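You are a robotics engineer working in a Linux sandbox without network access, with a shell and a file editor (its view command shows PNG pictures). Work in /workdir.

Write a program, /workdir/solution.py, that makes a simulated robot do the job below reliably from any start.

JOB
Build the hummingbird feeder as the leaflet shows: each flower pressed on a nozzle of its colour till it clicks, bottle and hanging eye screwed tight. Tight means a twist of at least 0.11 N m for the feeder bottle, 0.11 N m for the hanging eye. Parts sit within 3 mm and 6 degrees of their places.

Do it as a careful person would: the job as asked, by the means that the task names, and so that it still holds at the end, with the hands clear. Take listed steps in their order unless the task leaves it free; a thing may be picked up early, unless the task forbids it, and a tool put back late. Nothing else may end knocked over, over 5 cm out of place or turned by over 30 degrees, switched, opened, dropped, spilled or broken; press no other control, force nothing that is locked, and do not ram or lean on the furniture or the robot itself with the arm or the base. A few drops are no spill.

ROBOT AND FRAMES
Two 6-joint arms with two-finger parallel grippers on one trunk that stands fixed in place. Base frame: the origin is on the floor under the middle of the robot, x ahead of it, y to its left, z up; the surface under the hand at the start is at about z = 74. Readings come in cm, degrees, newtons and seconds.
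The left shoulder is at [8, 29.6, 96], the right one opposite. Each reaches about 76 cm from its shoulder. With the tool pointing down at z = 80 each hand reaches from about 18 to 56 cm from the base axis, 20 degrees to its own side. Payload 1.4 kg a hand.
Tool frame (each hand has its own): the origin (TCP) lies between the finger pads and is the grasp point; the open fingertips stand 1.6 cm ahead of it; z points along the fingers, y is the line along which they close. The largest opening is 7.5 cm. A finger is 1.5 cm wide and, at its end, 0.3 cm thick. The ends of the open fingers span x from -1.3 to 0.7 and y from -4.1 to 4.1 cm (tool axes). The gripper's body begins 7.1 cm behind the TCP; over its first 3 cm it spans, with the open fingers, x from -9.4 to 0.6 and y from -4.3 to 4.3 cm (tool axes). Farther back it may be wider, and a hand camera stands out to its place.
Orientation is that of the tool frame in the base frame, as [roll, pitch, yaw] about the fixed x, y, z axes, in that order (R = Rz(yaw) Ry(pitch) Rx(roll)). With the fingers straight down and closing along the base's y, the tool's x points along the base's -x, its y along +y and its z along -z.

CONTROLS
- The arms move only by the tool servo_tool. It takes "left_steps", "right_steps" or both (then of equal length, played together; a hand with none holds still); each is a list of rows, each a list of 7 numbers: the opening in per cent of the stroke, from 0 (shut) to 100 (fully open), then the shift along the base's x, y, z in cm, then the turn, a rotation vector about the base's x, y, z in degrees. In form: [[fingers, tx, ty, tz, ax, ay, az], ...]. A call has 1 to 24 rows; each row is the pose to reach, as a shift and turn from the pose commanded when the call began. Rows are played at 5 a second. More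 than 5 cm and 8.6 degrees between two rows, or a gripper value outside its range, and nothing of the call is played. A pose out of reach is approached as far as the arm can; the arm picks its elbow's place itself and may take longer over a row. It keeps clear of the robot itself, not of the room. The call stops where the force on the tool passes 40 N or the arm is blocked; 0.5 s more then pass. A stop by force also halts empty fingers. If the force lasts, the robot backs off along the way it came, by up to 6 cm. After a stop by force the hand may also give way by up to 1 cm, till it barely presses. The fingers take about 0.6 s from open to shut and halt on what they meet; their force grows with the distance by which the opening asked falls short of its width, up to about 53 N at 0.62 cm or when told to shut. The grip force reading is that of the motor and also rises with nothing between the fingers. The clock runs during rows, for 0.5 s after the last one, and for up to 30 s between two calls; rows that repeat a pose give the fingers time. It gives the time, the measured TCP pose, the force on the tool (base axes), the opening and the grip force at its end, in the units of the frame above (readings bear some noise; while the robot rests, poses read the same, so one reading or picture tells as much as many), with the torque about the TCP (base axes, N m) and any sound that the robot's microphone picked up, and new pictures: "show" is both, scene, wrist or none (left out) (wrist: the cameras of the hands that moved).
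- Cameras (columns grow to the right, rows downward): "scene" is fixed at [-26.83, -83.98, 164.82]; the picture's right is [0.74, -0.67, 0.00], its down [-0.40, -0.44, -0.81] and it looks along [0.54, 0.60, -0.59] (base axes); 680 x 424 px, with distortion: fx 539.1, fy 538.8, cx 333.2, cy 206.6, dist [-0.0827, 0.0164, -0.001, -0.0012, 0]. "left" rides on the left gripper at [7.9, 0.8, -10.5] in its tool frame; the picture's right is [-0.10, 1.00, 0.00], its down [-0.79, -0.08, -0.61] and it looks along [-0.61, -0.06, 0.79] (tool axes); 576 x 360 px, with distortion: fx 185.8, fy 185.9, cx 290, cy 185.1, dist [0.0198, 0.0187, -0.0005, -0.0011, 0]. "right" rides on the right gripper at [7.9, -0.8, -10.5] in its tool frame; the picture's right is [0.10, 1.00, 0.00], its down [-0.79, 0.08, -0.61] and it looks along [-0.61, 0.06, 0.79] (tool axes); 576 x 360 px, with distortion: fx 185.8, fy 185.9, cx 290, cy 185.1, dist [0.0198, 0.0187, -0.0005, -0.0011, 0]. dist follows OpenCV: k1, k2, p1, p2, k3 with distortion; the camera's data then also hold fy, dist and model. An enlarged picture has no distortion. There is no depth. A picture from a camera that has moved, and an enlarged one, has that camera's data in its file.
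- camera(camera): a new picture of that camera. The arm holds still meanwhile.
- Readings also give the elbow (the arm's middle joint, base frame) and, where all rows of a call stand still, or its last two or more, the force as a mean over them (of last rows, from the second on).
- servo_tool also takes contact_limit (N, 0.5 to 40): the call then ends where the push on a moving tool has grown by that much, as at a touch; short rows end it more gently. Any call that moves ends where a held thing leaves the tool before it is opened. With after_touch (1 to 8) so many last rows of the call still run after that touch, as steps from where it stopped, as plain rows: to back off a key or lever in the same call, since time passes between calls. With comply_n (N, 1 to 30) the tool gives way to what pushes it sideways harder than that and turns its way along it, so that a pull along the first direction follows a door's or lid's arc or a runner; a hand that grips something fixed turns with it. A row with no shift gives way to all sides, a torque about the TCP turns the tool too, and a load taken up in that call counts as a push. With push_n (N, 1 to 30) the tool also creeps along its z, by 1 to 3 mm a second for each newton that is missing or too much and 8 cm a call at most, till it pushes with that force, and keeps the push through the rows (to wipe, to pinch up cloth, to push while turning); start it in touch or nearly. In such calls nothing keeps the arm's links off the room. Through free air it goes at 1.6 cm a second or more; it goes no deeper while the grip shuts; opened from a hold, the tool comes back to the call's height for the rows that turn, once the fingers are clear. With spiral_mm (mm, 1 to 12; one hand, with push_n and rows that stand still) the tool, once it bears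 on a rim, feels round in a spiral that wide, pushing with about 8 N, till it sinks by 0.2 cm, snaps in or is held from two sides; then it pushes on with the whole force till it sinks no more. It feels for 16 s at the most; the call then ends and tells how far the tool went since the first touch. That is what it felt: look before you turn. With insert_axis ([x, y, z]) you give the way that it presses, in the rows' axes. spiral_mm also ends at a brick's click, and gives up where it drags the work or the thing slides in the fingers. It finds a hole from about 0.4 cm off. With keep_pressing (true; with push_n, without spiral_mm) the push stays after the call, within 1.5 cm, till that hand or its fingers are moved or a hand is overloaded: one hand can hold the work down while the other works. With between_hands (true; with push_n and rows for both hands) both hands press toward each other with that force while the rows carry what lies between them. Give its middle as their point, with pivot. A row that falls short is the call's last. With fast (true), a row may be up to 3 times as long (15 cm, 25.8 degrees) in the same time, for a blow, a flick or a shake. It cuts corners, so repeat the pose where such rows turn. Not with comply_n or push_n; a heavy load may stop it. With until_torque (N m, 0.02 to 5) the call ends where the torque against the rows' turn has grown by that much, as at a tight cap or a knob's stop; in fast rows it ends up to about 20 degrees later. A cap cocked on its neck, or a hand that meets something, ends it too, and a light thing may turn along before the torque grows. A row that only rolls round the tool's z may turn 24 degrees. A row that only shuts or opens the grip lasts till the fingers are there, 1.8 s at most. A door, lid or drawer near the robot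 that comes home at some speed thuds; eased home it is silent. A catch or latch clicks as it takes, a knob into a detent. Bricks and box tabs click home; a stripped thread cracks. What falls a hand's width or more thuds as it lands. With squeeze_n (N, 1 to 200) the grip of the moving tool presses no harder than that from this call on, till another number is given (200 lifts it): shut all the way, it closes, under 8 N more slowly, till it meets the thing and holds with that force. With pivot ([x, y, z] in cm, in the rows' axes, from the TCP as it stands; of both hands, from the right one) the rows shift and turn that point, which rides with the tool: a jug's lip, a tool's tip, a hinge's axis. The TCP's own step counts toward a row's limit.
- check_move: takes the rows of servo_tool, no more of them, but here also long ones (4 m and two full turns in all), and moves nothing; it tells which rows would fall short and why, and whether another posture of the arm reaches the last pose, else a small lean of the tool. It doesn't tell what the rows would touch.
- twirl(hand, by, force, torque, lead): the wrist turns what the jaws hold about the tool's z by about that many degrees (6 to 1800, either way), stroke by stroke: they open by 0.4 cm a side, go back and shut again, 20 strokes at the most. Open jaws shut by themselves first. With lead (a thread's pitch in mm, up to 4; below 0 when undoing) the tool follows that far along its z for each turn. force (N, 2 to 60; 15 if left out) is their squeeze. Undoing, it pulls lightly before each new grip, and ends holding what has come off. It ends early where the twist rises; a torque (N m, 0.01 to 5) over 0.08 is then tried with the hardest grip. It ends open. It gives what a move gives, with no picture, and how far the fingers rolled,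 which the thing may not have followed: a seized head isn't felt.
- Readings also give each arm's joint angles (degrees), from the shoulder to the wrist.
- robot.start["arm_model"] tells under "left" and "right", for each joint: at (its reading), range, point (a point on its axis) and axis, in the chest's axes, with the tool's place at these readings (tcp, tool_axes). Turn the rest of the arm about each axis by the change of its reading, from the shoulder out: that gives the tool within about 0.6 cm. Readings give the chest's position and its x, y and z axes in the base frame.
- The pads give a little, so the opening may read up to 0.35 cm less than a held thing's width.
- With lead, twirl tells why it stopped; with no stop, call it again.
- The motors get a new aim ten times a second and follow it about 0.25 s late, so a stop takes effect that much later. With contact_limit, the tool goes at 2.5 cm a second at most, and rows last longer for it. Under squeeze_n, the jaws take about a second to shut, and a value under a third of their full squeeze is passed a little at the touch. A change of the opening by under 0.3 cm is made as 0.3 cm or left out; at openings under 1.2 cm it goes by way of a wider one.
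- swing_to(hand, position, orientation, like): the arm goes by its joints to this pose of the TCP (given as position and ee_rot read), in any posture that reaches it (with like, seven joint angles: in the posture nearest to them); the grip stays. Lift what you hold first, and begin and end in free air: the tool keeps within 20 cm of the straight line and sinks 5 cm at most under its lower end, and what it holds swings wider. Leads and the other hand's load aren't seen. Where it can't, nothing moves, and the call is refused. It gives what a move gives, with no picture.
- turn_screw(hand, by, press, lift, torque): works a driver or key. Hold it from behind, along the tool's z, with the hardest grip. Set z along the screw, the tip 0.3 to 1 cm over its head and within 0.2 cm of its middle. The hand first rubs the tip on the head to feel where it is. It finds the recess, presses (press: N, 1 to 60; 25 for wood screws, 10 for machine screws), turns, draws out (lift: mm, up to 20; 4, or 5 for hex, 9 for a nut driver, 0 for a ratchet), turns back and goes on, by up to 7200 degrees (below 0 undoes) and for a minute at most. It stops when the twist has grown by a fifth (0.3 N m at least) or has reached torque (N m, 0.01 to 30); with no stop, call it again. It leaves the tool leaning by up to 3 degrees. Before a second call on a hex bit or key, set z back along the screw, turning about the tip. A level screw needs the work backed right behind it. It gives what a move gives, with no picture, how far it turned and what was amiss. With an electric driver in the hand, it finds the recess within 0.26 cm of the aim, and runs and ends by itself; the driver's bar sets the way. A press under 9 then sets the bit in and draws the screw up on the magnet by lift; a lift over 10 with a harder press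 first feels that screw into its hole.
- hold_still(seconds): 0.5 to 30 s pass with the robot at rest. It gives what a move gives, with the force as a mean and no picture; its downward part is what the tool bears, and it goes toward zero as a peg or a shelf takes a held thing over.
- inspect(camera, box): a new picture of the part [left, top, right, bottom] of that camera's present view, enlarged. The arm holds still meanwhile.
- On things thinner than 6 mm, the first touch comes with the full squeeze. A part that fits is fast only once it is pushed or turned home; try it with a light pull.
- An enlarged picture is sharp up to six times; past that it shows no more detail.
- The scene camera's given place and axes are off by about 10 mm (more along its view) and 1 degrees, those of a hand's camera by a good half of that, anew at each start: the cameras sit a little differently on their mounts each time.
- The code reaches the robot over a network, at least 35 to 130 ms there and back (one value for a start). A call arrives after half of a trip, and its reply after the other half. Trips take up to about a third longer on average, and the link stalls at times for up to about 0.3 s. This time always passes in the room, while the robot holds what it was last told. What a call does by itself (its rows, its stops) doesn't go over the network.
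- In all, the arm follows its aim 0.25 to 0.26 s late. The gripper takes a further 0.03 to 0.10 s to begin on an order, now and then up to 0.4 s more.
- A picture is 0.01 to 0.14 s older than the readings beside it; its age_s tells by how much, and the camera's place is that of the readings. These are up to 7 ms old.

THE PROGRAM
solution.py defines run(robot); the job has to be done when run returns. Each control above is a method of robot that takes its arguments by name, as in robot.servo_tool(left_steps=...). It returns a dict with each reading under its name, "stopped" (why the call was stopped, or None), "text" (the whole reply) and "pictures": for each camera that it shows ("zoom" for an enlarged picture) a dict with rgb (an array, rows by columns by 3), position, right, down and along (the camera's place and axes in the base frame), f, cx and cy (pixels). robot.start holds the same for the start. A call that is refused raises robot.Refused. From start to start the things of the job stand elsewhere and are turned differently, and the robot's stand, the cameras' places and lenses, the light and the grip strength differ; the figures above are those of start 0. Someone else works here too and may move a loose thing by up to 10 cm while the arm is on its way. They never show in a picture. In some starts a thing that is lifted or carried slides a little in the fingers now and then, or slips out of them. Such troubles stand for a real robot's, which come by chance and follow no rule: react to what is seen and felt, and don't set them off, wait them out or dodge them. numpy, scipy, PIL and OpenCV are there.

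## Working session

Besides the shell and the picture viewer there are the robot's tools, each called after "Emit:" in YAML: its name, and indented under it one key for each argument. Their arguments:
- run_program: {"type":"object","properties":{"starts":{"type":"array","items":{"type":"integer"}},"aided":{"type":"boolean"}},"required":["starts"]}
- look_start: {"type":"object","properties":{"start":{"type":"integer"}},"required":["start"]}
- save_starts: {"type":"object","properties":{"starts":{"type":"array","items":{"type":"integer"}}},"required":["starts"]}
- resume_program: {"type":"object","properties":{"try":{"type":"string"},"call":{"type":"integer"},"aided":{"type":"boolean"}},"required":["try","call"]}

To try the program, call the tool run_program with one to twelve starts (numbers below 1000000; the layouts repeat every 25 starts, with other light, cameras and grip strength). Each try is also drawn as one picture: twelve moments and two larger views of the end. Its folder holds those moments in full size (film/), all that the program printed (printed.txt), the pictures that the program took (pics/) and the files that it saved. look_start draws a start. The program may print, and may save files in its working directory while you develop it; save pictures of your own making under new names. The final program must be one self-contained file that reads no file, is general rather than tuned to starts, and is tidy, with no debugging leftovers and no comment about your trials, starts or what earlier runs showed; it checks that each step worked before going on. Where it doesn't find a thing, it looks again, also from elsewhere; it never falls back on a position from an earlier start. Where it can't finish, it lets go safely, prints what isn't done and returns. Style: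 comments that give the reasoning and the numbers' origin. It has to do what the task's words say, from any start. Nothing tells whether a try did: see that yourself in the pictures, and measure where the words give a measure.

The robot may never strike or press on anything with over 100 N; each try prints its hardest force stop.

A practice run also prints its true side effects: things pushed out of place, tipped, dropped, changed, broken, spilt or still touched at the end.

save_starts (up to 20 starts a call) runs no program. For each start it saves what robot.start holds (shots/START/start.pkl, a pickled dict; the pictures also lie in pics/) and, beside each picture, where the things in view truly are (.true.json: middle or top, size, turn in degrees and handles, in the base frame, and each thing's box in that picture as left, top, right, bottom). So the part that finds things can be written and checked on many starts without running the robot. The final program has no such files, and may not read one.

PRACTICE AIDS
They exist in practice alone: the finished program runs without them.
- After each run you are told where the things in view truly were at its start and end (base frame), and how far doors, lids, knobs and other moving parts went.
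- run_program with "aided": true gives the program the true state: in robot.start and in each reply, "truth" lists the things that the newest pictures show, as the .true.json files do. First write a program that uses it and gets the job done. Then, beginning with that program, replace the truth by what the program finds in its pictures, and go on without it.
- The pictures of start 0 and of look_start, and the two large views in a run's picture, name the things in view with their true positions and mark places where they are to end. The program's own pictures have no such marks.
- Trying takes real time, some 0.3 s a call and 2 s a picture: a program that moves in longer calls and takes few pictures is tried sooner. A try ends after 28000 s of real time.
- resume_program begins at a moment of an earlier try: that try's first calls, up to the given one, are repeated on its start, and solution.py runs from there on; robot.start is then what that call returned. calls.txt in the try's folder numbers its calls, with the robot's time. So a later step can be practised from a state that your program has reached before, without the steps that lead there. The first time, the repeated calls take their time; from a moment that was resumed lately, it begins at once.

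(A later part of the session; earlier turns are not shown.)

```bash
cd /workdir; cat src/50_arm.py src/60_bench.py
```

```text
# -------------------------------------------------------------------- arms

FULL_GAP = 7.5
EMPTY_GAP = 0.35  # half of the thinnest place that is gripped, the eye's ring
# N m per radian, from the force readings against the joints' lag behind their commands.
JOINT_STIFFNESS = np.array([80, 80, 80, 10, 10, 10])
# What may be wrong in an arm's readings, as (usual value, deviation): the joints' zeros, the
# seat of its foot, the seat of the gripper, sag under its own weight, and a rest that changes
# with the posture. Together they make the 2 to 6 degrees that the readings are said to be off.
ARM_ERRORS = np.array([(0, 2.2)] * 6
                      + [(0, .8), (0, .8), (0, .6), (-.4, 1), (-1.3, 1), (0, 1)]
                      + [(.1, .15), (0, .15), (-.35, .15), (0, .5), (-.3, .5), (0, .5)]
                      + [(.3, .4), (.3, .4), (.5, .6), (.4, .5)]
                      + [(0, .1)] * 3 + [(0, .25)] * 3)
# The play in the gears, as the hand's camera shows it: yaw and shoulder trail their readings by this much.
BACKLASH = np.array([.15, .055, 0, 0, 0, 0])
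# How far friction usually holds each joint behind its command, from the readings of free moves.
SLACK = np.array([.3, .85, .42, .38, .28, .35])
# The soft arm swings on after a sudden halt, so the last row of a fine move is split in these shares.
EASING = (.55, .82, .95)


class Arm:
    """One arm: where its tool truly is, and moves that allow for the joints' friction.

    A joint comes to rest behind its command by its `slack`, in the `way` it last moved, so that
    much is added to every command. Rows are relative to the last command, which cannot be read
    and is lost at a stop; so each move through free air corrects both `command` and `slack`.
    """

    def __init__(self, robot, beliefs, side):
        self.robot, self.beliefs, self.side = robot, beliefs, side
        self.own = beliefs.add(ARM_ERRORS[:, 1], ARM_ERRORS[:, 0])
        self.foot = pose(arm_foot(side) - 6 * UP)
        self.way, self.lag = np.zeros(6), Beliefs()
        self.command_error, self.slack_error = self.lag.add([.4] * 3 + [.8] * 3), self.lag.add([.22] * 6)
        self.opening, self.held = FULL_GAP, None
        self.home = False  # whether the held part is, or may be, fast on the feeder
        self.refuge = None  # the place in free air from which the tool has gone straight into close quarters
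        self.command = self.aim = self.q = self.joints_read(robot.start)
        self.gap, self.twist = robot.start[side + '_finger_gap'], 0.0
        mount = inverse(forward(side, self.q)) @ picture_pose(robot.start['pictures'][side])
        self.camera = Camera(beliefs, side, self, mount, 0.5, 0.6)

    def joints_read(self, reply):
        turn = Rotation.from_euler('xyz', reply[self.side + '_ee_rot'], degrees=True).as_matrix()
        return joints_for(self.side, pose(reply[self.side + '_position'], turn))

    def read(self, reply, ways=0):
        """Take in a reply; `ways` are the signs of those joints' last moves that took up all play."""
        q = self.joints_read(reply)
        q = np.clip(np.where(ways, q - ways, self.q), q - BACKLASH, q + BACKLASH)
        moved = length(q - self.q)
        keep = np.exp(-moved / 30) * (0.85 if moved > 0.2 else 1)
        self.beliefs.fade(self.own[22:], keep, (1 - keep ** 2) * np.diag(ARM_ERRORS[22:, 1] ** 2))
        # The last centimetre or two of reach that the readings show may not be there in truth.
        stretch = 0.06 * (min(q[2], 55) - min(self.q[2], 55)) * rz(q[0])[:, 0]
        self.beliefs.fade(self.own[22:25], 1, np.outer(stretch, stretch))
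        # Sag and friction change with the load on the joints.
        keep = np.exp(-moved / 60)
        self.lag.fade(self.slack_error, keep, (1 - keep ** 2) * 0.22 ** 2 * np.eye(6))
        self.lag.fade(self.command_error, 1, (0.0015 * moved + 0.025) ** 2 * np.eye(6))
        self.q, self.gap, self.twist = q, reply[self.side + '_finger_gap'], reply[self.side + '_torque'][2]
        self.home = self.home or 'snap' in (reply.get('heard') or '')

    @property
    def slack(self):
        return np.clip(SLACK + self.lag.x[self.slack_error], 0.05, 1.6)

    def numbers(self):
        return self.own

    def pose(self, x=None, q=None):
        """The true pose of the tool at the joint readings q."""
        errors, q = (self.beliefs.x if x is None else x)[self.own], self.q if q is None else q
        places, tool = skeleton(self.side, q)
        levers = (apply(tool, [-4, 0, -9.5]) - places) @ rz(q[0]) / 30
        q = q + errors[:6] + np.r_[0, errors[18:22] * [*levers[:3, 0], -levers[3, 1]], 0]
        T = self.foot @ pose(errors[6:9], rot(errors[9:12])) @ inverse(self.foot) @ forward(self.side, q)
        return nudged(T @ pose(errors[12:15], rot(errors[15:18])), errors[22:])

    @property
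    def place(self):
        return self.pose()[:3, 3]

    def joints(self, T, rounds=2):
        """The joint readings at which the tool truly has the pose T.

        High up, the wrist cannot pitch far enough; the tool then leans out a little, to keep its place.
        """
        q, lean = joints_for(self.side, T), 0
        for _ in range(rounds):
            q = joints_for(self.side, T @ inverse(self.pose(q=q)) @ forward(self.side, q))
        while q[3] > JOINT_HIGH[3] and lean < 8:
            T, lean = nudged(T, np.r_[0, 0, 0, -rz(q[0])[:, 1]]), lean + 1
            q = joints_for(self.side, T @ inverse(self.pose(q=q)) @ forward(self.side, q))
        return q

    def bearing(self, point):
        return heading(point[:2] - self.foot[:2, 3])

    def distance(self, point):
        return length(point[..., :2] - self.foot[:2, 3])

    def bodies(self, with_links):
        solids = [(finger_solids(self.gap) + [PALM], self.pose())]
        if with_links:
            T = self.pose()
            chain = [self.foot[:3, 3] - 3 * UP, *skeleton(self.side, self.q)[0], apply(T, [-4.4, 0, -10])]
            links = [rod(a, b, 4.5) for a, b in zip(chain, chain[1:])]
            solids.append((links + [rod(apply(T, [0, 0, -12]), apply(T, CAMERA_PLACE), 1.8)], np.eye(4)))
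        return solids

    def send(self, poses, ways=0, **options):
        """Play commanded poses as rows, in as many calls as it takes."""
        for first in range(0, len(poses), 24):
            start, batch = forward(self.side, self.command), poses[first:first + 24]
            rows = [[100 * self.opening / FULL_GAP, *change_between(start, T).tolist()] for T in batch]
            try:
                reply = self.robot.servo_tool(**{self.side + '_steps': rows}, **options)
            except self.robot.Refused as refusal:
                self.aim = self.q
                raise Trouble(f'a move of the {self.side} hand was refused: {refusal}') from refusal
            self.read(reply, ways)
            self.command = joints_for(self.side, batch[-1])
            if reply['stopped'] or 'out of reach' in reply['text']:
                self.lag.fade(self.command_error, 1, np.eye(6))
            if reply['stopped']:
                self.command, self.aim, self.way = self.q, self.q, np.zeros(6)
                raise Trouble(f'the {self.side} hand was stopped: {reply["stopped"]}')
            if self.held is not None and self.gap < EMPTY_GAP:
                thing, self.held, self.aim = self.held, None, self.q
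                thing.lose()
                raise Trouble(f'the {thing.name} has left the {self.side} hand')

    def follow(self, path, pace=3.5, push=None, eased=False, fast=False):
        """Go through the joint angles in `path`, at most `pace` cm and 7 degrees a row.

        `push` is the force in N with which the tool shall bear down meanwhile; it is 0 for a
        move that may end in a touch and None for one through free air.
        """
        poses, command, run = [forward(self.side, self.command)], self.command, np.zeros(6)
        for q in path:
            way = np.where(np.abs(q - self.aim) > 0.1, np.sign(q - self.aim), self.way)
            run = run * (way == self.way) + np.abs(q - self.aim)
            aim = np.clip(q + way * self.slack + self.strain(q, push), JOINT_LOW - 3, JOINT_HIGH + 1)
            poses += self.rows_between(command, aim, pace, 20 if fast else 7)
            command, self.aim, self.way = aim, q, way
        ways = self.way * (run > 0.5)
        end = [nudged(poses[-2], share * change_between(*poses[-2:])) for share in EASING if eased] + [poses[-1]] * 2
        self.send(poses[1:-1] + end, ways, **({'fast': True} if fast else {}))
        if push is None:
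            self.learn_lag(ways)
            self.aim = self.q

    def learn_lag(self, ways):
        """Correct the command and the slack of the joints that moved by where the tool has come to rest."""
        here, command = forward(self.side, self.q), forward(self.side, self.command)
        J = slopes(lambda q: change_between(here, forward(self.side, q)), self.q)
        effect = np.c_[np.eye(6), -J * ways]
        # Even the same move ends 1 mm and 0.15 degrees a joint apart; a joint at rest is anywhere in its slack.
        noise = np.diag([.1] * 3 + [.05] * 3) ** 2 + (J * np.where(ways, .15, 1.5 * self.slack) ** 2) @ J.T
        self.lag.weigh(effect, change_between(command, forward(self.side, self.q + ways * self.slack)), noise)
        self.command = joints_for(self.side, nudged(command, self.lag.x[self.command_error]))
        self.lag.x[self.command_error] = 0

    def strain(self, q, push):
        """How far each joint's command must lead for a force straight down at the TCP."""
        if not push:
            return 0
        levers = slopes(lambda q: forward(self.side, q)[2, 3], q) * np.degrees(0.01)
        return np.degrees(-push * levers / JOINT_STIFFNESS)

    def rows_between(self, a, b, pace, turn=7):
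        count = 1
        while True:
            poses = [forward(self.side, q) for q in np.linspace(a, b, count + 1)]
            steps = np.array([change_between(A, B) for A, B in zip(poses, poses[1:])])
            excess = max(length(steps[:, :3]).max() / pace, length(steps[:, 3:]).max() / turn)
            if excess <= 1:
                return poses[1:]
            count = int(count * excess) + 1

    def line(self, T):
        """Joint readings along the straight way to T."""
        start = self.pose(q=self.aim)
        change = change_between(start, T)
        count = int(1 + max(length(change[:3]) / 2, length(change[3:]) / 10))
        return [self.joints(nudged(start, change * (k + 1) / count)) for k in range(count)]

    def slide(self, T, pace=1.0, push=None, eased=False):
        self.follow(self.line(T), pace, push, eased)

    def settle(self, T, onward, tolerance=0.12):
        """Come to T with every joint's slack taken up in the way it must move next, along `onward`."""
        for _ in range(4):
            q = self.joints(T)
            way = np.where(self.joints(shifted(T, onward)) >= q, 1, -1)
            self.follow([q - 0.7 * way, q], 1.5, eased=True)
            miss = self.place - T[:3, 3]
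            if length(np.cross(miss, unit(onward))) < tolerance and length(miss) < 2.5 * tolerance:
                break

    def descend(self, T, pace=1.0):
        """Go straight to T, where the tool may touch something; what it falls short by is asked for once more."""
        way = unit(T[:3, 3] - self.place)
        self.slide(T, pace, 0, eased=True)
        short = (T[:3, 3] - self.place) @ way
        if short > 0.25:
            self.slide(shifted(T, way * min(short, 0.6)), pace, 0, eased=True)

    def relax(self):
        """Stop pressing on whatever the tool touches."""
        self.follow([self.q], push=0)

    def withdraw(self):
        self.slide(pose(self.refuge, self.pose()[:3, :3]), 1.5)
        self.refuge = None

    def grip(self, opening, **options):
        self.opening = float(np.clip(opening, 0, FULL_GAP))
        self.send([forward(self.side, self.command)] * 3, **options)


# ------------------------------------------------- looking and finding room

# About how many cm the hand moves for a degree of each joint.
JOINT_SWEEP = np.array([.8, .7, .55, .4, .3, .2])
# The leaflet stands at the far side of the table, no nearer than this, and leans back by 1 in 2.
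LEAFLET_X = 70
# The room to keep on the way from table, platform, things and leaflet. Over the table it is more
# than the small parts are high, in case one has been moved unseen.
WAY_ROOM = np.array([4.5, 2, 2, 0])
# The share of an outline that must lie on edges. A part that is elsewhere gets a quarter at most; one
# that is there gets two thirds or more, but in the shadow of hand or hood only about a half.
CLEAR, FAINT = 0.55, 0.36


class Bench:
    """The robot at its table: what it believes, how it looks, and how it gets about."""

    def __init__(self, robot):
        self.robot, self.beliefs = robot, Beliefs()
        self.left, self.right = self.arms = [Arm(robot, self.beliefs, side) for side in SIDE]
        self.scene = Camera(self.beliefs, 'scene', None, picture_pose(robot.start['pictures']['scene']), 1.2, 1.0)
        self.lenses = {camera.name: View(robot.start['pictures'][camera.name], camera)
                       for camera in (self.scene, self.left.camera, self.right.camera)}
        parts = [BASIN, COVER, HOOD, BOTTLE, CUP, EYE] + [YELLOW_FLOWER] * 3 + [WHITE_FLOWER] * 3
        self.things = [Thing(self.beliefs, part) for part in parts]
        self.basin, self.cover, self.hood, self.bottle, self.cup, self.eye, *self.flowers = self.things
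        self.dish = Thing(self.beliefs, DISH)
        self.things.append(self.dish)
        self.random = np.random.default_rng(0)

    def other(self, arm):
        return self.right if arm is self.left else self.left

    def family(self, thing):
        """A thing with all that it rests on and all that rests on those, the lowest one first."""
        root = [t for t in [thing] + thing.carriers() if isinstance(t, Thing)][-1]
        return [root] + [t for t in self.things if root in t.carriers()]

    def lens(self, camera):
        """The camera's plain view as it would be now, for working out what it would show."""
        view = self.lenses[camera.name]
        view.T = camera.pose()
        return view

    def picture(self, camera, points=None):
        """A new picture, enlarged to the given points if there are any."""
        if points is None:
            return View(self.robot.camera(camera=camera.name)['pictures'][camera.name], camera)
        lens = self.lens(camera)
        pixels = np.clip(lens.pixels(points), 0, lens.size)
        # Beyond 6 times, or 32 pixels to the cm, there is no more detail than the shapes have.
        least = max(1 / 6, lens.scale(np.mean(points, 0)) / 32)
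        half = lens.size / 2 * np.clip(((np.ptp(pixels, axis=0) + 12) / lens.size).max(), least, 1)
        middle = np.clip((pixels.min(0) + pixels.max(0)) / 2, half, lens.size - half)
        box = np.r_[middle - half, middle + half].astype(int).tolist()
        return View(self.robot.inspect(camera=camera.name, box=box)['pictures']['zoom'], camera)

    def bodies(self, camera, without=()):
        """All that may stand before or behind a thing in that camera's pictures."""
        bodies = [(thing.part.solids, thing.pose()) for thing in self.things if thing.known and thing not in without]
        for arm in self.arms:
            bodies += arm.bodies(with_links=arm is not camera.parent)
        return bodies + [([PLATFORM], np.eye(4))]

    def match(self, view, thing, seen=None):
        """Fit a thing's outline in a view, within what is believed of both."""
        view.T = view.camera.pose()
        effect, doubt = self.beliefs.doubt(thing, view.camera, thing.about)
        # No single picture is trusted beyond 0.2 mm and a sixth of a pixel, or 0.3 % in depth.
        ray = thing.middle - view.place
        doubt[:3, :3] += np.eye(3) * (0.02 + 0.16 / view.scale(thing.middle)) ** 2 + np.outer(ray, ray) * 0.003 ** 2
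        doubt[3:, 3:] += np.eye(3) * 0.2 ** 2
        others = self.bodies(view.camera, [thing])
        return effect, Fit(view, thing.part.solids, thing.about, thing.pose(), doubt, others, seen)

    def measure(self, view, thing, shaded=False):
        """Learn from a thing's outline in a view; false if it is not there."""
        effect, fit = self.match(view, thing)
        shaded = shaded or thing.parent in self.arms or (fit.count > 120 and len(self.family(thing)) > 1)
        if fit.quality < (FAINT if shaded else CLEAR) or fit.surprise > 5.5:
            return False
        self.beliefs.learn(effect, fit)
        return True

    def measure_all(self, view, things):
        """Measure those things that the view takes in, large ones first; returns those seen."""
        things = [t for t in things if t.known and t.tracked and view.shows(view.pixels(t.middle), -3 * view.scale(t.middle))]
        things.sort(key=lambda t: -t.part.radius * view.scale(t.middle))
        seen = [thing for thing in things if self.measure(view, thing)]
        if self.cover in things and self.cover.parent is self.basin and self.turn_cover(view):
            self.measure(view, self.cover)
        return seen

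    def turn_cover(self, view):
        """Set the cover's believed turn by the colours of its nozzles and flowers; true if it was wrong.

        The outline alone fits every 60 degrees, with yellow and white exchanged.
        """
        riders, points, colours = [flower for flower in self.flowers if flower.parent is self.cover], [], []
        for k in range(6):
            place, colour = nozzle_place(k), (YELLOW, WHITE)[k % 2]
            taken = any(length((flower.local()[:3, 3] - place)[:2]) < 2 for flower in riders)
            points += [place + circle(radius, 2.0 * taken, 8) for radius in (0.8, 1.35)] + [place[None] @ rz(30).T]
            colours += [colour] * 8 + [colour if taken else RED] * 8 + [RED]
        turns = np.arange(0, 360, 5)
        points = np.vstack([apply(self.cover.pose() @ pose(R=rz(turn)), np.vstack(points)) for turn in turns])
        pixels, view.T = view.pixels(points), view.camera.pose()
        before = cast(self.bodies(view.camera, [self.cover, *riders]), view.place, unit(points - view.place))[0]
        free = (view.shows(pixels) & (before > length(points - view.place))).reshape(len(turns), -1)
        if free.mean() < 0.45:
            return False
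        seen, expected = sample(view.tints, pixels.reshape(len(turns), -1, 2))[..., :2], TINT[colours, :2]
        fits = np.array([unit((tints[ok] - tints[ok].mean(0)).ravel()) @ unit((expected[ok] - expected[ok].mean(0)).ravel())
                         for tints, ok in zip(seen, free)])
        if fits.max() < max(0.6, fits[[-1, 0, 1]].max() + 0.12):
            return False
        self.cover.put(self.basin, self.cover.local() @ pose(R=rz(turns[fits.argmax()])), [.08, .08, .05, .3, .3, 4])
        return True

    def look(self, camera, thing):
        """Measure a thing in a picture that is enlarged to it; false if it is not there."""
        view = self.picture(camera, apply(thing.pose(), thing.about + 1.15 * (thing.part.skin - thing.about)))
        return self.measure(view, thing, thing.part.colour == WHITE and camera is not self.scene)

    def find_fingers(self, arm):
        """The camera sits up to a cm off its given place: fit it to the fingers that it sees."""
        hand = Node(self.beliefs, arm, np.eye(4), np.zeros(6))
        seen = 0
        for opening in (FULL_GAP, 2.5):
            arm.grip(opening)
            view = self.picture(arm.camera, apply(arm.pose(), grid([-3, 1.5], [-opening / 2 - 2.5, opening / 2 + 2.5], [-2, 2])))
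            effect, doubt = self.beliefs.doubt(hand, arm.camera, hand.about)
            doubt += np.diag([0.02] * 3 + [0.1] * 3) ** 2
            fit = Fit(view, finger_solids(arm.gap), hand.about, arm.pose(), doubt, [([PALM], arm.pose())])
            if fit.quality > CLEAR:
                self.beliefs.learn(effect, fit)
                seen += 1
        return seen == 2

    def obstacles(self, arm, ignore=()):
        """(pose inverse, bulk cylinders) of all that this arm and its load must not touch.

        What is on the feeder counts even while the feeder is searched for, as it is likely to be near.
        """
        return [(inverse(t.pose()), t.part.bulk) for t in self.things
                if t.found and t not in ignore and arm not in t.carriers()]

    def load(self, arm):
        """Points on all that the arm carries, in its tool frame."""
        back = inverse(arm.pose())
        return np.vstack([np.zeros((0, 3))] + [apply(back @ t.pose(), t.part.skin) for t in self.things if arm in t.carriers()])

    def room(self, arm, T, obstacles, points=np.zeros((0, 3))):
        """How far hand, forearm and more points of the tool frame are from the table, the
        platform, the obstacles and the leaflet."""
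        elbow, pitch = skeleton(arm.side, joints_for(arm.side, T))[0][1:3]
        radii = np.r_[HAND_BALLS[:, 3], np.full(7, 4.0), np.zeros(len(points))]
        points = np.vstack([apply(T, HAND_BALLS[:, :3]), np.linspace(elbow, pitch, 7), apply(T, points)])
        height = points[:, 2] - TABLE_Z
        plate = np.maximum(PLATFORM.corners.min(0) - points, points - PLATFORM.corners.max(0))
        gaps = np.array([height, length(np.maximum(plate, 0)) - 0.5, LEAFLET_X + 0.5 * height - points[:, 0]])
        return np.insert((gaps - radii).min(1), 2, distance_to(obstacles, points, radii))

    def route(self, arm, T, wanted):
        """Joint readings on a way to T that keeps the `wanted` room, or None.

        Where the straight way is barred, trees grow from both ends till they meet (RRT-connect).
        """
        obstacles = self.obstacles(arm)
        points = np.vstack([self.load(arm)] + [finger_points(gap) for gap in (arm.gap, arm.opening or arm.gap)])
        start, goal, ends = arm.q, arm.joints(T), [arm.pose(), T]
        rooms = [self.room(arm, end, obstacles, points) for end in ends]

        def free(q):
            # Near either end, the need grows from the room that this end has.
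            here = arm.pose(q=q)
            needs = [room - 0.3 + 0.25 * length(here[:3, 3] - end[:3, 3]) for room, end in zip(rooms, ends)]
            return (self.room(arm, here, obstacles, points) >= np.min([wanted, *needs], 0)).all()

        def steps(a, b):
            return np.linspace(a, b, int(2 + length((b - a) * JOINT_SWEEP) / 1.5))[1:]

        def grow(tree, target):
            way = min(tree, key=lambda way: length((way[-1] - target) * JOINT_SWEEP))
            for k, q in enumerate(itertools.takewhile(free, steps(way[-1], target))):
                way = way + [q]
                if k % 3 == 2:
                    tree.append(way)
            return way

        trees, halfway = [[[start]], [[goal]]], forward(arm.side, (start + goal) / 2)
        arches = [goal] + [joints_for(arm.side, shifted(halfway, rise * UP)) for rise in (3, 6, 10, 15)]
        for k in range(300):
            anywhere = start + self.random.random() * (goal - start) + self.random.normal(size=6) * min(3 + k, 25)
            first = grow(trees[k % 2], np.clip(arches[k] if k < len(arches) else anywhere, JOINT_LOW + 1, JOINT_HIGH - 1))
            second = grow(trees[1 - k % 2], first[-1])
            if np.allclose(first[-1], second[-1]):
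                way = (first + second[::-1])[::-1 if k % 2 else 1]
                for _ in range(40 if k else 0):
                    i, j = sorted(self.random.integers(len(way), size=2))
                    cut = list(steps(way[i], way[j]))
                    if len(cut) < j - i and all(map(free, cut)):
                        way[i + 1:j + 1] = cut
                return way[2:-1:2] + [goal] if k else [goal]
        return None

    def travel(self, arm, T):
        way = self.route(arm, T, WAY_ROOM) or self.route(arm, T, WAY_ROOM / 2)
        if way is None:
            raise Trouble(f'there is no free way for the {arm.side} hand')
        arm.refuge, back = None, way[-2::-1] + [arm.q]
        arm.follow(way)
        if length(arm.place - T[:3, 3]) > 2:
            arm.follow(back, push=0)
            raise Trouble(f'the {arm.side} hand did not get where it should')

    def park(self, arm):
        """Out to the side, clear of the other arm and of the scene camera's view."""
        T = pose([16, 55 * SIDE[arm.side], 99], hand_axes(70 * SIDE[arm.side]))
        if length(arm.place - T[:3, 3]) > 3:
            self.travel(arm, T)

    def take_turn(self, arm):
        """Only one arm at a time works over the table."""
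        self.park(self.other(arm))


def distance_to(obstacles, points, radii=0.0):
    least = np.inf
    for back, bulk in obstacles:
        local = apply(back, points)
        out = length(local[:, :2])[:, None] - bulk[:, 0]
        over = np.maximum(bulk[:, 1] - local[:, 2:], local[:, 2:] - bulk[:, 2])
        gaps = np.hypot(np.maximum(out, 0), np.maximum(over, 0)) + np.minimum(np.maximum(out, over), 0)
        least = min(least, (gaps.min(1) - radii).min())
    return least
```

```bash
cd /workdir; cat src/65_survey.py src/40_beliefs.py src/35_search.py; cat dev/n2.py dev/n4.py dev/f1.py dev/h2.py dev/harness.py
```

```text
# ------------------------------------------------------- finding the parts

# Six overlapping patches of the table, each enough for one enlarged picture.
PATCHES = [grid([x - 19, x + 19], [y - 23, y + 23], [TABLE_Z]) for x in (35, 65) for y in (-39, 0, 39)]
# Places from which a hand looks over the table: bearing from the arm's foot (counted outwards),
# distance, height and tilt. The first three take in all that the arm can reach.
LOOKOUTS = [(-40, 36, 97, 5), (-5, 42, 99, 15), (25, 34, 97, 0),
            (-25, 46, 90, 10), (10, 46, 90, 10), (-60, 42, 97, 0), (0, 26, 95, -10), (-15, 56, 90, 25)]


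class Survey(Bench):

    def missing(self):
        return [thing for thing in self.things if not thing.found and thing is not self.dish]

    def search(self, view, wanted, heaped):
        """Search a view for things of one kind, either on the open table or `heaped` on and against
        other things; returns those that were found."""
        part, found = wanted[0].part, []
        for place in blobs(view, part, apply(wanted[0].rests[-1], part.middle)[2])[:10]:
            # A patch belongs to the thing that was right there, else to one that is missing, else
            # to the nearest one, which someone may have moved by 10 cm.
            claims = {t: length((t.middle - place)[:2]) if t.found else 3.5 for t in wanted if t not in found}
            thing = min(claims, key=claims.get, default=None)
            if thing is None or claims[thing] > 14 or view.scale(place) < (6 if part is EYE else 3.3):
                continue
            family, ray = self.family(thing), unit(place - view.place)
            others, obstacles = self.bodies(view.camera, family), self.obstacles(None, family)
            (distance,), (colour,), _ = cast(others, view.place, ray[None])
            crowded = colour != GROUND or distance_to(obstacles, place[None]) < 0.5
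            if crowded != heaped or colour in (UNKNOWN, DARK) or colour == part.colour != RED:
                continue
            lift = heaped * max(0, view.place[2] + distance * ray[2] - TABLE_Z) * UP
            riders = [(t.part.solids, inverse(thing.pose()) @ t.pose()) for t in family[1:]]
            score, T, rest = max((sighting(view, part, shifted(rest, lift), place, others, riders, 10 if heaped else 2)
                                  for rest in thing.rests), key=lambda sighted: sighted[0])
            # The feeder is like nothing else, but its flowers may have turned with it.
            if score > LEAST_SCORE[part] - 0.3 * bool(riders) - 0.1 * heaped:
                self.adopt(view, thing, T, rest)
                found.append(thing)
        return found

    def adopt(self, view, thing, T, rest):
        """Believe that a thing is where the view seems to show it at T, in a rest unless it may lean on another thing."""
        upright = abs(rest[2, 2]) > 0.99
        rested = pose(R=rz(heading(T[:3, 0] * rest[0, 0] if upright else T[:3, 2]))) @ rest
        middle = apply(rested, thing.about)
        rested = shifted(rested, view.at_height(view.pixels(apply(T, thing.about)), middle[2]) - middle)
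        family = self.family(thing)
        if len(family) == 1 and distance_to(self.obstacles(None, family), apply(rested, thing.part.skin)) < 0.5:
            thing.put(None, rested, [10, 10, 1, 10, 10, 20])
        else:
            thing.put(None, rested, on_table(10, 20, upright))
            thing.rests = [min(RESTS[thing.part], key=lambda other: abs(other[2, 2] - rest[2, 2]))]
        effect, fit = self.match(view, thing, T)
        if fit.count:
            self.beliefs.learn(effect, fit)

    def update(self, view, heaped=False):
        """Measure all that a view shows, and search it for what is missing or has been moved."""
        seen = self.measure_all(view, self.things)
        if heaped and self.cover.parent is self.basin:
            self.turn_cover(view)
        for part in LEAST_SCORE:
            loose = self.missing() if heaped else [t for t in self.things if t.parent is None and t not in seen]
            wanted = [thing for thing in loose if thing.part is part]
            if wanted:
                view.T = view.camera.pose()
                seen += self.search(view, wanted, heaped)

    def sweep(self, camera, only_missing=True, heaped=False):
        """Go over the table with a camera: one plain picture, then patch by patch."""
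        if camera is not self.scene:
            self.update(self.picture(camera), heaped)
        for patch in PATCHES:
            lens = self.lens(camera)
            if (self.missing() or not only_missing) and lens.shows(lens.pixels(patch.mean(0))):
                self.update(self.picture(camera, patch), heaped)

    def look_out(self, arm, lookout):
        """Take the hand to a lookout; false if the feeder is in the way there."""
        bearing, distance, z, tilt = lookout
        bearing *= SIDE[arm.side]
        T = pose(arm.foot[:3, 3] * [1, 1, 0] + rz(bearing) @ [distance, 0, z], hand_axes(bearing, tilt))
        if self.room(arm, T, self.obstacles(arm), finger_points(FULL_GAP))[2] < 3:
            return False
        self.take_turn(arm)
        self.travel(arm, T)
        return True

    def survey(self):
        """Find all parts, and with their help the errors of arms and cameras."""
        for arm in self.arms:
            self.park(arm)
        self.sweep(self.scene, only_missing=False)
        for arm in self.arms[::-1]:
            fingers_seen = False
            for lookout in LOOKOUTS[:3]:
                self.look_out(arm, lookout)
                fingers_seen = fingers_seen or self.find_fingers(arm)
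                self.update(self.picture(arm.camera))
            if not fingers_seen:
                raise Trouble(f'the {arm.side} camera does not show its fingers')
        self.hunt()

    def hunt(self):
        """Look from more and more places until no part is missing; at last also on top of other things."""
        arms = sorted(self.arms, key=lambda arm: -arm.place[0])
        for lookouts, heaped in ((LOOKOUTS[:3], False), (LOOKOUTS[3:], False), (LOOKOUTS, True)):
            for arm in arms:
                for lookout in lookouts:
                    if self.missing() and self.look_out(arm, lookout):
                        self.sweep(arm.camera, heaped=heaped)
                        self.sweep(self.scene, heaped=heaped)
            for thing in self.missing():
                thing.rests = RESTS[thing.part]
        if self.missing():
            raise Trouble(f'the {self.missing()[0].name} is nowhere to be seen')


# ----------------------------------------------------------------- beliefs

class Beliefs:
    """One Kalman filter over the errors of arms and cameras and the poses of all parts.

    Its nodes (Scene, Arm, Lens, Thing) each own some of its numbers, and give pose(x) in the
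    base frame for any value x of all of them.
    """

    def __init__(self):
        self.x, self.P = np.zeros(0), np.zeros((0, 0))

    def add(self, deviation, mean=0.0):
        own = np.arange(len(deviation)) + len(self.x)
        self.x, self.P = np.r_[self.x, np.zeros(len(own)) + mean], np.pad(self.P, (0, len(own)))
        self.P[own, own] = np.square(deviation)
        return own

    def fade(self, own, keep, covariance):
        """Keep a share of what is known about some numbers, and add new doubt to them."""
        self.x[own] *= keep
        self.P[own] *= keep
        self.P[:, own] *= keep
        self.P[np.ix_(own, own)] += covariance

    def doubt(self, node, observer, about):
        """How each number moves `node` as seen from `observer`, and the covariance of that."""
        used = np.unique(np.r_[node.numbers(), observer.numbers()])
        here, there = node.pose(), observer.pose()

        def apparent(values):
            x = self.x.copy()
            x[used] = values
            return change_between(here, there @ inverse(observer.pose(x)) @ node.pose(x), about)

        effect = np.zeros((6, len(self.x)))
        effect[:, used] = slopes(apparent, self.x[used])
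        return effect, effect @ self.P @ effect.T

    def weigh(self, effect, surprise, noise):
        """Take in a measurement that is off its expected value by `surprise`."""
        gain = self.P @ effect.T @ np.linalg.inv(effect @ self.P @ effect.T + noise)
        self.x = self.x + gain @ surprise
        self.P = self.P - gain @ effect @ self.P

    def learn(self, effect, fit):
        """Take in a Fit, which has already weighed its picture against the doubt."""
        gain = self.P @ effect.T @ np.linalg.inv(fit.doubt)
        self.x = self.x + gain @ fit.change
        self.P = self.P - gain @ (fit.doubt - fit.covariance) @ gain.T
        self.P = (self.P + self.P.T) / 2


class Node:
    """A pose T in the frame of a parent node (or the base frame), with six numbers for its error."""

    about = np.zeros(3)

    def __init__(self, beliefs, parent, T, deviation):
        self.beliefs, self.parent, self.T = beliefs, parent, T
        self.own = beliefs.add(deviation)

    def numbers(self):
        return self.own if self.parent is None else np.r_[self.own, self.parent.numbers()]

    def local(self, x=None):
        return nudged(self.T, (self.beliefs.x if x is None else x)[self.own], self.about)

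    def pose(self, x=None):
        return self.local(x) if self.parent is None else self.parent.pose(x) @ self.local(x)

    @property
    def place(self):
        return self.pose()[:3, 3]


class Camera(Node):
    def __init__(self, beliefs, name, arm, T, shift, turn):
        super().__init__(beliefs, arm, T, [shift] * 3 + [turn] * 3)
        self.name = name


class Thing(Node):
    """A part on the table (no parent), in a hand (an Arm) or on the feeder (another Thing)."""

    def __init__(self, beliefs, part):
        super().__init__(beliefs, None, np.eye(4), np.zeros(6))
        self.part, self.name, self.about = part, part.name, part.middle
        # `rests` are the ways in which it may be resting when it is searched for. Only things
        # whose shape and turn are well known are `tracked`, that is, measured in every picture.
        self.found, self.rests, self.tracked = False, RESTS[part][-1:] if part in (BOTTLE, EYE) else [STANDING], part is not DISH

    @property
    def known(self):
        return self.found and (not isinstance(self.parent, Thing) or self.parent.known)

    @property
    def middle(self):
        return apply(self.pose(), self.about)

    def carriers(self):
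        """The things and the arm that this one rests on, nearest first."""
        above = self.parent.carriers() if isinstance(self.parent, Thing) else []
        return [] if self.parent is None else [self.parent] + above

    def put(self, parent, T, deviation):
        """Believe the thing at T in its parent's frame, forgetting where it was before."""
        self.found, self.parent, self.T = True, parent, T
        self.beliefs.fade(self.own, 0, self.covariance(deviation) + rolling(self.part, T) * (parent is None))

    def lose(self):
        """It is somewhere else, and may have fallen over."""
        self.put(None, self.pose(), np.zeros(6))
        self.found, self.rests = False, RESTS[self.part]

    def unsettle(self, deviation):
        self.beliefs.fade(self.own, 1, self.covariance(deviation))

    def covariance(self, deviation):
        keep = np.eye(6)
        if not self.part.period:
            keep[3:, 3:] -= np.outer(self.T[:3, 2], self.T[:3, 2])
        return keep @ np.diag(np.square(deviation)) @ keep


def on_table(shift, turn, upright=True):
    """The deviations of a thing that rests on the table: it slides and spins, and rocks if it lies."""
    return [shift, shift, 0.02, 0.15, 0.15, turn] if upright else [shift, shift, 0.05, 2, 2, turn]


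# ---------------------------------------------------------------- searching

CELL = 0.4
TABLE_CELLS = grid(np.arange(18, 82, CELL), np.arange(-62, 62, CELL), [TABLE_Z]).reshape(160, -1, 3)


def resting(tilt, height):
    """A part at rest on the table: the tilt of its axis and the height of its foot."""
    return pose([0, 0, TABLE_Z + height], ry(tilt))


# The ways in which parts come to rest, the most upright first. They follow from the shapes.
STANDING = resting(0, 0)
FLOWER_RESTS = [STANDING, resting(68, .83), resting(180, 2.03)]
RESTS = {BASIN: [STANDING], COVER: [STANDING], HOOD: [STANDING], DISH: [STANDING],
         CUP: [STANDING, resting(90, 2.23), resting(180, 1.9)], YELLOW_FLOWER: FLOWER_RESTS, WHITE_FLOWER: FLOWER_RESTS,
         BOTTLE: [STANDING, resting(90, 2.81)], EYE: [STANDING, resting(86, 1.2) @ pose(R=rz(90)), resting(106, 1.45)]}
# The least sum of quality and likeness for a find; it lies between what a part scores and what
# other things score for it. A plain shape also fits on a richer one (the hood on the cover, the
# eye on a flower or the ball), so the rich ones are searched for first.
LEAST_SCORE = {BASIN: 1.48, COVER: 1.5, HOOD: 1.76, CUP: 1.35, YELLOW_FLOWER: 1.38, DISH: 1.12,
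               BOTTLE: 1.38, WHITE_FLOWER: 1.15, EYE: 1.15}


def rolling(part, T):
    """The covariance of a part's turn about its axis: a lying flower stays on one petal, on two or in between."""
    axis = np.r_[0, 0, 0, T[:3, 2]]
    return np.outer(axis, axis) * 18 ** 2 * (RESTS[part] is FLOWER_RESTS and abs(T[2, 2]) < 0.8)


def blobs(view, part, z):
    """Places at the height z where a view has a patch of the part's colour and size, best first."""
    places = TABLE_CELLS + (z - TABLE_Z) * UP
    pixels, tint = view.pixels(places), TINT[part.colour]
    size = min(part.radius, 6) / CELL
    colour = cv2.GaussianBlur(sample(view.tints, pixels) @ tint / (tint @ tint), (0, 0), 0.4 * size)
    # A patch stands out from two thirds of its surroundings; a sunbeam or the leaflet's edge does not.
    around = [ndimage.shift(colour, step[:2], order=0, mode='nearest') for step in circle(1.9 * size, 0, 12)]
    merit = colour - np.sort(around, 0)[-4]
    peaks = (merit == cv2.dilate(merit, np.ones((7, 7)))) & view.shows(pixels) & (merit > 0.09)
    return places[peaks][np.argsort(-merit[peaks])]


def likeness(view, part, T, others, riders):
    """The correlation of the tints in and round a part with those that it should add to the picture.

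    It is 0 if more than a quarter of the part is hidden or outside the picture.
    """
    corners, margin = view.pixels(apply(T, part.skin)), 0.8 * view.scale(T[:3, 3]) + 2
    pixels = grid(*np.linspace(corners.min(0) - margin, corners.max(0) + margin, 44).T)
    rays, shown = view.rays(pixels), view.shows(pixels, 0)
    distance, colour, tints = cast([(part.solids, T)] + [(solids, T @ U) for solids, U in riders], view.place, rays)
    other_distance, other_colour, behind = cast(others, view.place, rays)
    inside = colour != GROUND
    free = shown & ((other_distance > distance) | (other_colour == GROUND))
    around = shown & ~inside & (other_colour != UNKNOWN)
    if (free & inside).sum() <= 0.75 * inside.sum() or around.sum() < 10:
< truncated lines 310-360 >
...False; TRACE[0]=False
    job=Assembly(tap); job.attempt('survey',job.survey)
    rng=np.random.default_rng(int(abs(tap.start['right_force'][0]*1000+tap.start['left_position'][0]*100))); arm=job.left
    flower=max(job.flowers,key=lambda t:t.place[0]+t.place[1]*.3); job.take_turn(arm); home=None; n=0
    for it in range(400):
        if n>=36: break
        r,delta,dz,mode,tilt,roll,op=[rng.choice(v) for v in([.25,.5,.75],[0,18,36],[-.3,0,.2],[0,1,2],[60,67],[90,-90],[1.9,1.5])]
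        if not flower.found or flower.pose()[2,2]<.9: break
        petals=apply(flower.pose(),1.78*UP); b=arm.bearing(petals)
        sw=min(range(-36,37,3),key=lambda s:abs(abs(wrapped(b+s+180-heading(flower.pose()[:3,0]),72))-delta)+.05*abs(s))
        R=hand_axes(b+sw,tilt)@rz(roll); T=pose(petals+dz*UP-r*unit(R[:,2]*[1,1,0])-R@PAD_TIP,R); back=-2.2*R[:,2]
        home=(flower.place-5*rz(b)[:,0]) if home is None else home
        if not job.choose(arm,[([T,shifted(T,back)],0)],[(finger_points(1.9),job.obstacles(None,[flower]))]): continue
        n+=1; arm.opening=op; planned=flower.middle
        def seen(): job.see(arm,flower); return shifted(T,flower.middle-planned)
        try:
            job.travel(arm,shifted(T,back+2*UP))
            arm.settle(shifted(seen(),back),-back,.25); arm.refuge=arm.place
            arm.descend(shifted(T,flower.middle-planned+back/4),.5); arm.descend(seen(),.3)
            tip=(arm.place+arm.pose()[:3,:3]@PAD_TIP-apply(flower.pose(),1.78*UP))@rz(b+sw)
            t0=truth_of(tap,flower)
            arm.grip(*[(0,),(.4,),(0,)][mode],squeeze_n=[7,40,40][mode]); g=arm.gap; ff=tap.last['left_finger_force']
            start=arm.pose(); pull=np.clip((home-flower.place)*[1,1,0],-2,2)
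            arm.slide(shifted(start,1.2*UP+pull),push=0); job.picture(arm.camera,arm.place+grid([-2,4],[-3,3],[-3,2])); t1=truth_of(tap,flower)
            ok=t1['centre'][2]>75.55
            print(f'T r{r} del{delta} dz{dz} mode{mode} tilt{tilt} op{op} d{arm.distance(planned):.0f} tip{tip} gap{g} f{ff} ok{int(ok)} t{t1["tilt"]} moved{np.subtract(t1["centre"],t0["centre"])}')
            arm.descend(shifted(start,pull-.1*UP),.5)
            flower.put(None,shifted(flower.pose(),(pull if ok else np.subtract(t1['centre'],t0['centre']))*[1,1,0]),on_table(.7,10)); arm.refuge=arm.place+back; arm.grip(1.9); arm.withdraw()
        except Trouble as t:
            print('trouble',t)
            try: job.recover()
            except Trouble as t: break
def experiment(robot): whole(robot)

# ---- whole-job harness
import io
class Pk(pickle.Pickler):
    def persistent_id(s,o):
        if isinstance(o,Tap): return ('tap',)
        if isinstance(o,Part): return ('g',next(k for k,v in globals().items() if v is o))
        if isinstance(o,type) and globals().get(o.__name__) is o and o.__name__!='Rotation': return ('g',o.__name__)
        if isinstance(o,np.ndarray):
            if o is STANDING: return ('g','STANDING')
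            if o.ndim==3 and o.size>10000: return ('none',)
class Un(pickle.Unpickler):
    def persistent_load(s,p): return s.tap if p[0]=='tap' else None if p[0]=='none' else globals()[p[1]]
def save_job(job,tap,name,left):
    with open(f'cp_{name.replace(" ","_")}.pkl','wb') as f: Pk(f).dump((job,tap.n,left))
def load_job(path,tap):
    u=Un(open(path,'rb')); u.tap=tap; job,n,left=u.load()
    if tap is not None: tap.n=n
    return job,left
def truth_of(tap,thing):
    c=[t for t in tap.truth or [] if true_part(t) is thing.part]
    return min(c,key=lambda t:length(thing.middle-t['centre'])) if c else None
def rel_err(tap,a,b):
    ta,tb=truth_of(tap,a),truth_of(tap,b)
    if not(ta and tb): return ''
    A,B=true_pose(ta),true_pose(tb)
    return f'err{(a.place-b.place)-(A[:3,3]-B[:3,3])} tilt{ta["tilt"]}'
def trace(cls,name,after=None):
    f=getattr(cls,name)
    def g(s,*a,**k):
        tap=s.robot; desc=' '.join(getattr(x,'name',None) or getattr(x,'side',None) or (f'{x.thing.name} slant{x.slant:.0f} tilt{angle_between(x.T[:3,2],-UP):.0f} at{x.T[:3,3].round().astype(int)}' if isinstance(x,Grasp) else '') for x in a)
        if after is None: print(f'  [{tap.n}] {name} {desc}')
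        r=f(s,*a,**k)
        if after: print(f'  [{tap.n}] {name} {desc}',after(s,tap,r,*a))
        return r
    setattr(cls,name,g)
def instrument():
    for n in('pick','fetch','draw','pinch','recover','put_away','regrip'): trace(Assembly,n)
    trace(Assembly,'close_on',lambda s,tap,r,arm,g:f'gap {arm.gap}')
    trace(Assembly,'carry',lambda s,tap,r,arm,g:f'q{arm.q.round().astype(int)} tilt{angle_between(arm.pose()[:3,2],-UP):.0f} slid{s.beliefs.x[arm.held.own]}')
    trace(Assembly,'align',lambda s,tap,r,arm,goal,seat,*a:f'off{s.offset(arm,goal,seat)} '+rel_err(tap,arm.held,goal.host))
    for n in('slip_on','press_on','touch_on'): trace(Assembly,n,lambda s,tap,r,arm,goal,seat,aim:f'{r} off{s.offset(arm,goal,seat)} F{tap.last[arm.side+"_force"]} '+(rel_err(tap,arm.held,goal.host) if arm.held.part in THREADS else ''))
    trace(Assembly,'tighten',lambda s,tap,r,*a:f'twist {r:.3f}')
    f0=Bench.turn_cover
    def tc(s,v):
        r=f0(s,v)
        if r: print('  cover turned',v.n)
        return r
    Bench.turn_cover=tc
    trace(Assembly,'height_of',lambda s,tap,r,arm,t:f'{r:.2f} '+rel_err(tap,t,t.parent))
    trace(Assembly,'set_down',lambda s,tap,r,*a:'')
    trace(Assembly,'stroke',lambda s,tap,r,arm,thing,host,push:f'push{push} {r} z{arm.place[2]:.2f} {s.turned[BOTTLE]}/{s.turned[EYE]}')
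def whole(robot,resume=None,stop=None):
    tap=Tap(robot); install(tap); instrument()
    if resume: job,left=load_job(resume,tap)
    else: job=Assembly(tap); left=len(job.steps())
    steps=job.steps()[-left:]
    while steps:
        name=steps[0][0]; print('STEP',name,'call',tap.n,'clock',tap.clock)
        if not job.attempt(*steps[0]): break
        steps.pop(0); save_job(job,tap,name,len(steps)); print('DONE',name,'call',tap.n)
        if name.startswith('find') and tap.truth: compare(job,tap)
        if name==stop: break
    if not steps or name!=stop: job.clear_hands()
    job.picture(job.scene,apply(job.basin.pose(),grid([-9,9],[-9,9],[0,25])))
    print('END left:',[s[0] for s in steps],'calls',tap.n,'clock',tap.clock)


# ================= development harness (never part of the final program) =================
import pickle, time, os, traceback, sys
np.set_printoptions(precision=2, suppress=True, linewidth=200)
PARTS={'basin':BASIN,'cover':COVER,'hood':HOOD,'bottle':BOTTLE,'cup':CUP,'eye':EYE,'dish':DISH}
def true_part(t):
    n=t['name'].split()[-1]
    if n=='flower': return WHITE_FLOWER if 'white' in t['name'] else YELLOW_FLOWER
    return PARTS.get(n)
def true_pose(t):
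    n=t['name'].split()[-1]
    R=rz(t['yaw']-(90 if n=='eye' else 18 if n=='flower' else 0))@ry(t['tilt'])
    return pose(np.array(t['centre'])-R@[0,0,t['size'][2]/2],R)
class Tap:
    def __init__(s,robot,n=0): s.r,s.start,s.n,s.truth,s.clock,s.last=robot,robot.start,n,robot.start.get('truth'),0,robot.start
    def __getattr__(s,name):
        if name.startswith('__') or name=='r': raise AttributeError(name)
        if name=='Refused': return s.r.Refused
        f=getattr(s.r,name)
        def call(**kw):
            t=time.time(); r=f(**kw); s.n+=1; assert s.n<1700,'too many calls'; STAT[name]=STAT.get(name,np.zeros(2))+[1,time.time()-t]
            if r.get('truth'): s.truth=r['truth']
            s.clock=r.get('clock',s.clock); s.last=r if 'left_force' in r or 'right_force' in r else s.last
            extra={k:v for k,v in r.items() if not k.startswith(('left_','right_','chest','clock','pictures','text','truth','stopped','taken')) and 'stops so far' not in k and 'times; it' not in k and 'joints allow' not in k}
            if name in('twirl','hold_still'):
                h=kw.get('hand','right'); print(f'   [{s.n}]',{k:v for k,v in kw.items() if 'steps' not in k},'z',r[h+'_position'][2],'F',r[h+'_force'],'T',r[h+'_torque'],'gap',r[h+'_finger_gap'],r[h+'_finger_force'])
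            if r.get('stopped') or extra: print(f'   [{s.n}] {name}',r.get('stopped'),extra)
            return r
        return call
    def __getstate__(s): return dict(n=s.n)
STAT={}; LAGS=[]; SHOTS=[]; VERBOSE=[True]; TRACE=[True]
def overlay(view,fits,label):
    k=2 if view.focal[0]<300 else 1
    im=cv2.resize(view.raw[...,::-1],None,fx=k,fy=k,interpolation=cv2.INTER_CUBIC)
    for U,ok in fits:
        for u,o in zip(U,ok): cv2.circle(im,(int(((u[0]+.5)*k-.5)*16),int(((u[1]+.5)*k-.5)*16)),14,(0,255,0) if o else (255,0,255),-1,cv2.LINE_AA,4)
    cv2.putText(im,label,(4,16),0,.55,(0,255,255),1); return im
def install(tap):
    os.makedirs('ov',exist_ok=True)
    v0=View.__init__; f0=Fit.__init__
    def vinit(s,picture,camera):
        v0(s,picture,camera); s.raw=picture['rgb']; s.picture=picture; s.n=tap.n; s.marks=[]
    def finit(s,view,solids,about,expected,doubt,others,seen=None):
        t=time.time(); f0(s,view,solids,about,expected,doubt,others,seen); STAT['fit']=STAT.get('fit',np.zeros(2))+[1,time.time()-t]
        name=next((p.name for p in (*PARTS.values(),YELLOW_FLOWER,WHITE_FLOWER) if p.solids is solids),'fingers')
        if s.count and seen is None and view.camera.name and sys._getframe(1).f_code.co_name=='match': SHOTS.append(dict(n=view.n,cam=view.camera.name,C=view.T.copy(),name=name,expected=expected,doubt=doubt,T=s.T,quality=s.quality,count=s.count,about=about,others=[(next((p.name for p in (*PARTS.values(),YELLOW_FLOWER,WHITE_FLOWER) if p.solids is b),None) or [(type(k).__name__,k.colour,getattr(k,'corners',None),getattr(k,'profile',None),getattr(k,'T',None)) for k in b],T) for b,T in others]))
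        quiet=sys._getframe(1).f_code.co_name=='fit_near'
        if s.count and not quiet:
            o=s.outline()
            if len(o):
                U=view.pixels(apply(s.T,o.local)); E,w=o.edges(U,2.); view.marks.append((U,(length(E-U)<s.tolerance*1.3)&(w>.3)))
                cv2.imwrite(f'ov/{view.n:04d}.jpg',overlay(view,view.marks,f'{view.n} {view.camera.name}'))
        if VERBOSE[0] and not quiet: print(f'      fit[{view.n}] {view.camera.name} {name} n{s.count} q{s.quality:.2f} s{s.surprise:.1f} d{s.change} sd{np.sqrt(np.diag(doubt))[:3]} -> {np.sqrt(np.diag(s.covariance))[:3] if s.count else 0}')
    s0=Arm.send
    def send(s,poses,ways=0,**o):
        s0(s,poses,ways,**o); r=tap.last; LAGS.append((tap.n,s.side,s.q,s.command,s.aim,ways,s.slack.copy(),sys._getframe(1).f_locals.get('push','x'),sys._getframe(2).f_code.co_name))
        if TRACE[0]:
            h=s.side; d=change_between(poses[-1],forward(h,s.q))
            print(f'   [{tap.n}] {h[0]} n{len(poses)} at{s.place} off{d[:3]} F{r[h+"_force"]} T{r[h+"_torque"]} g{s.gap}',o or '',r.get('heard') or '')
    Arm.send=send
    r0=Bench.route
    def route(s,arm,T,w):
        t=time.time(); way=r0(s,arm,T,w); STAT['route']=STAT.get('route',np.zeros(2))+[1,time.time()-t]
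        if way is None or len(way)>1: print('   route',w,round(time.time()-t,1),way and (len(way),[forward(arm.side,q)[:3,3].astype(int).tolist() for q in way[::5]]))
        return way
    Bench.route=route
    View.__init__=vinit; Fit.__init__=finit
def seed(job,tap,noise=.7):
    """start from the truth, blurred"""
    rng=np.random.default_rng(0); free=[t for t in job.things if not t.known]
    for t in tap.truth:
        part=true_part(t)
        if part is None:
            continue
        if any(k.part is part and k.known and length(k.middle-t['centre'])<3.5 for k in job.things): continue
        th=next((k for k in free if k.part is part),None)
        if th: free.remove(th); th.put(None,shifted(true_pose(t),np.r_[rng.normal(size=2)*noise,0]),on_table(1.,6) if part is not EYE else [1,1,.05,2,2,6])
def compare(job,tap):
    for t in tap.truth:
        part=true_part(t); c=[k for k in job.things if k.part is part and k.known]
        if c:
            k=min(c,key=lambda k:length(k.middle-t['centre'])); print('   ',k.name,'true',t['centre'],t['yaw'],t['tilt'],'err',k.middle-apply(true_pose(t),k.about),'axis',round(angle_between(k.pose()[:3,2],true_pose(t)[:3,2]),1))
def show_truth(tap,*names):
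    print('   truth:','; '.join(f"{t['name']} {t['centre']} y{t['yaw']} t{t['tilt']}" for t in tap.truth or [] if any(n in t['name'] for n in names)))
def snap(job,tap,label,camera=None,points=None):
    v=job.picture(camera or job.scene,points); cv2.imwrite(f'ov/{v.n:04d}.jpg',overlay(v,[],f'{v.n} {label}')); return v
def freeze(job):
    for v in job.lenses.values(): v.rgb=v.tints=v.raw=None
    for a in job.arms: a.reply={k:v for k,v in a.reply.items() if k!='pictures'}
def state_of(job):
    def ref(o): return None if o is None else ('arm',o.side) if isinstance(o,Arm) else ('thing',job.things.index(o))
    def plain(o): return {k:v for k,v in vars(o).items() if k in('q','opening','slack','bias','way','command','aim','gap','T','own','rests')}
    return dict(x=job.beliefs.x,P=job.beliefs.P,scene=job.scene.T,extra={k:v for k,v in vars(job).items() if isinstance(v,(int,float,bool,str,np.ndarray))},
        arms=[(plain(a),a.camera.T,ref(a.held)) for a in job.arms],things=[(plain(t),ref(t.parent),{k:v for k,v in vars(t).items() if isinstance(v,(int,float,bool))}) for t in job.things])
def restore(job,S):
    def deref(r): return None if r is None else getattr(job,r[1]) if r[0]=='arm' else job.things[r[1]]
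    job.beliefs.x,job.beliefs.P,job.scene.T=S['x'],S['P'],S['scene']
    if len(S['things'])==12: job.dish.own=job.beliefs.add(np.zeros(6))
    pass; vars(job).update(S['extra'])
    for a,(d,T,h) in zip(job.arms,S['arms']): vars(a).update(d); a.aim=d.get('aim',a.q); a.camera.T=T; a.held=deref(h)
    for t,(d,p,e) in zip(job.things,S['things']): vars(t).update(d); vars(t).update(e); t.parent=deref(p); t.T=np.eye(4) if t.T is None else t.T
def checkpoint(job,tap,name):
    S=state_of(job); S['n']=tap.n; S['pictures']=job.first_pictures
    pickle.dump(S,open(f'cp_{name}.pkl','wb')); print(f'CHECKPOINT {name} call {tap.n} clock {tap.clock}')
def begin(robot,cls,resume=None):
    tap=Tap(robot); install(tap)
    if resume:
        S=pickle.load(open(resume,'rb')); tap.start=dict(robot.start); tap.start['pictures']=S['pictures']; tap.n=S['n']
        for side in SIDE:
            for k,v in (('_torque',[0,0,0]),('_ee_rot',[180,0,180]),('_position',[30,20*SIDE[side],96]),('_finger_gap',7.5)): tap.start.setdefault(side+k,v)
    job=cls(tap); job.first_pictures=tap.start['pictures']
    if resume: restore(job,S)
    return job,tap
def run(robot):
    import sys
    t=time.time(); out=sys.stdout; sys.stdout=open('log.txt','w',buffering=1); err=''
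    try: experiment(robot)
    except Exception: err=traceback.format_exc()[-900:]; print(err)
    print('stat',{k:v.round().tolist() for k,v in STAT.items()},'real',round(time.time()-t))
    pickle.dump([k for k in SHOTS if k['count']],open('shots.pkl','wb'))
    pickle.dump(LAGS,open('lags.pkl','wb'))
    sys.stdout=out; print(err or ''.join(open('log.txt').readlines()[-2:]))
```

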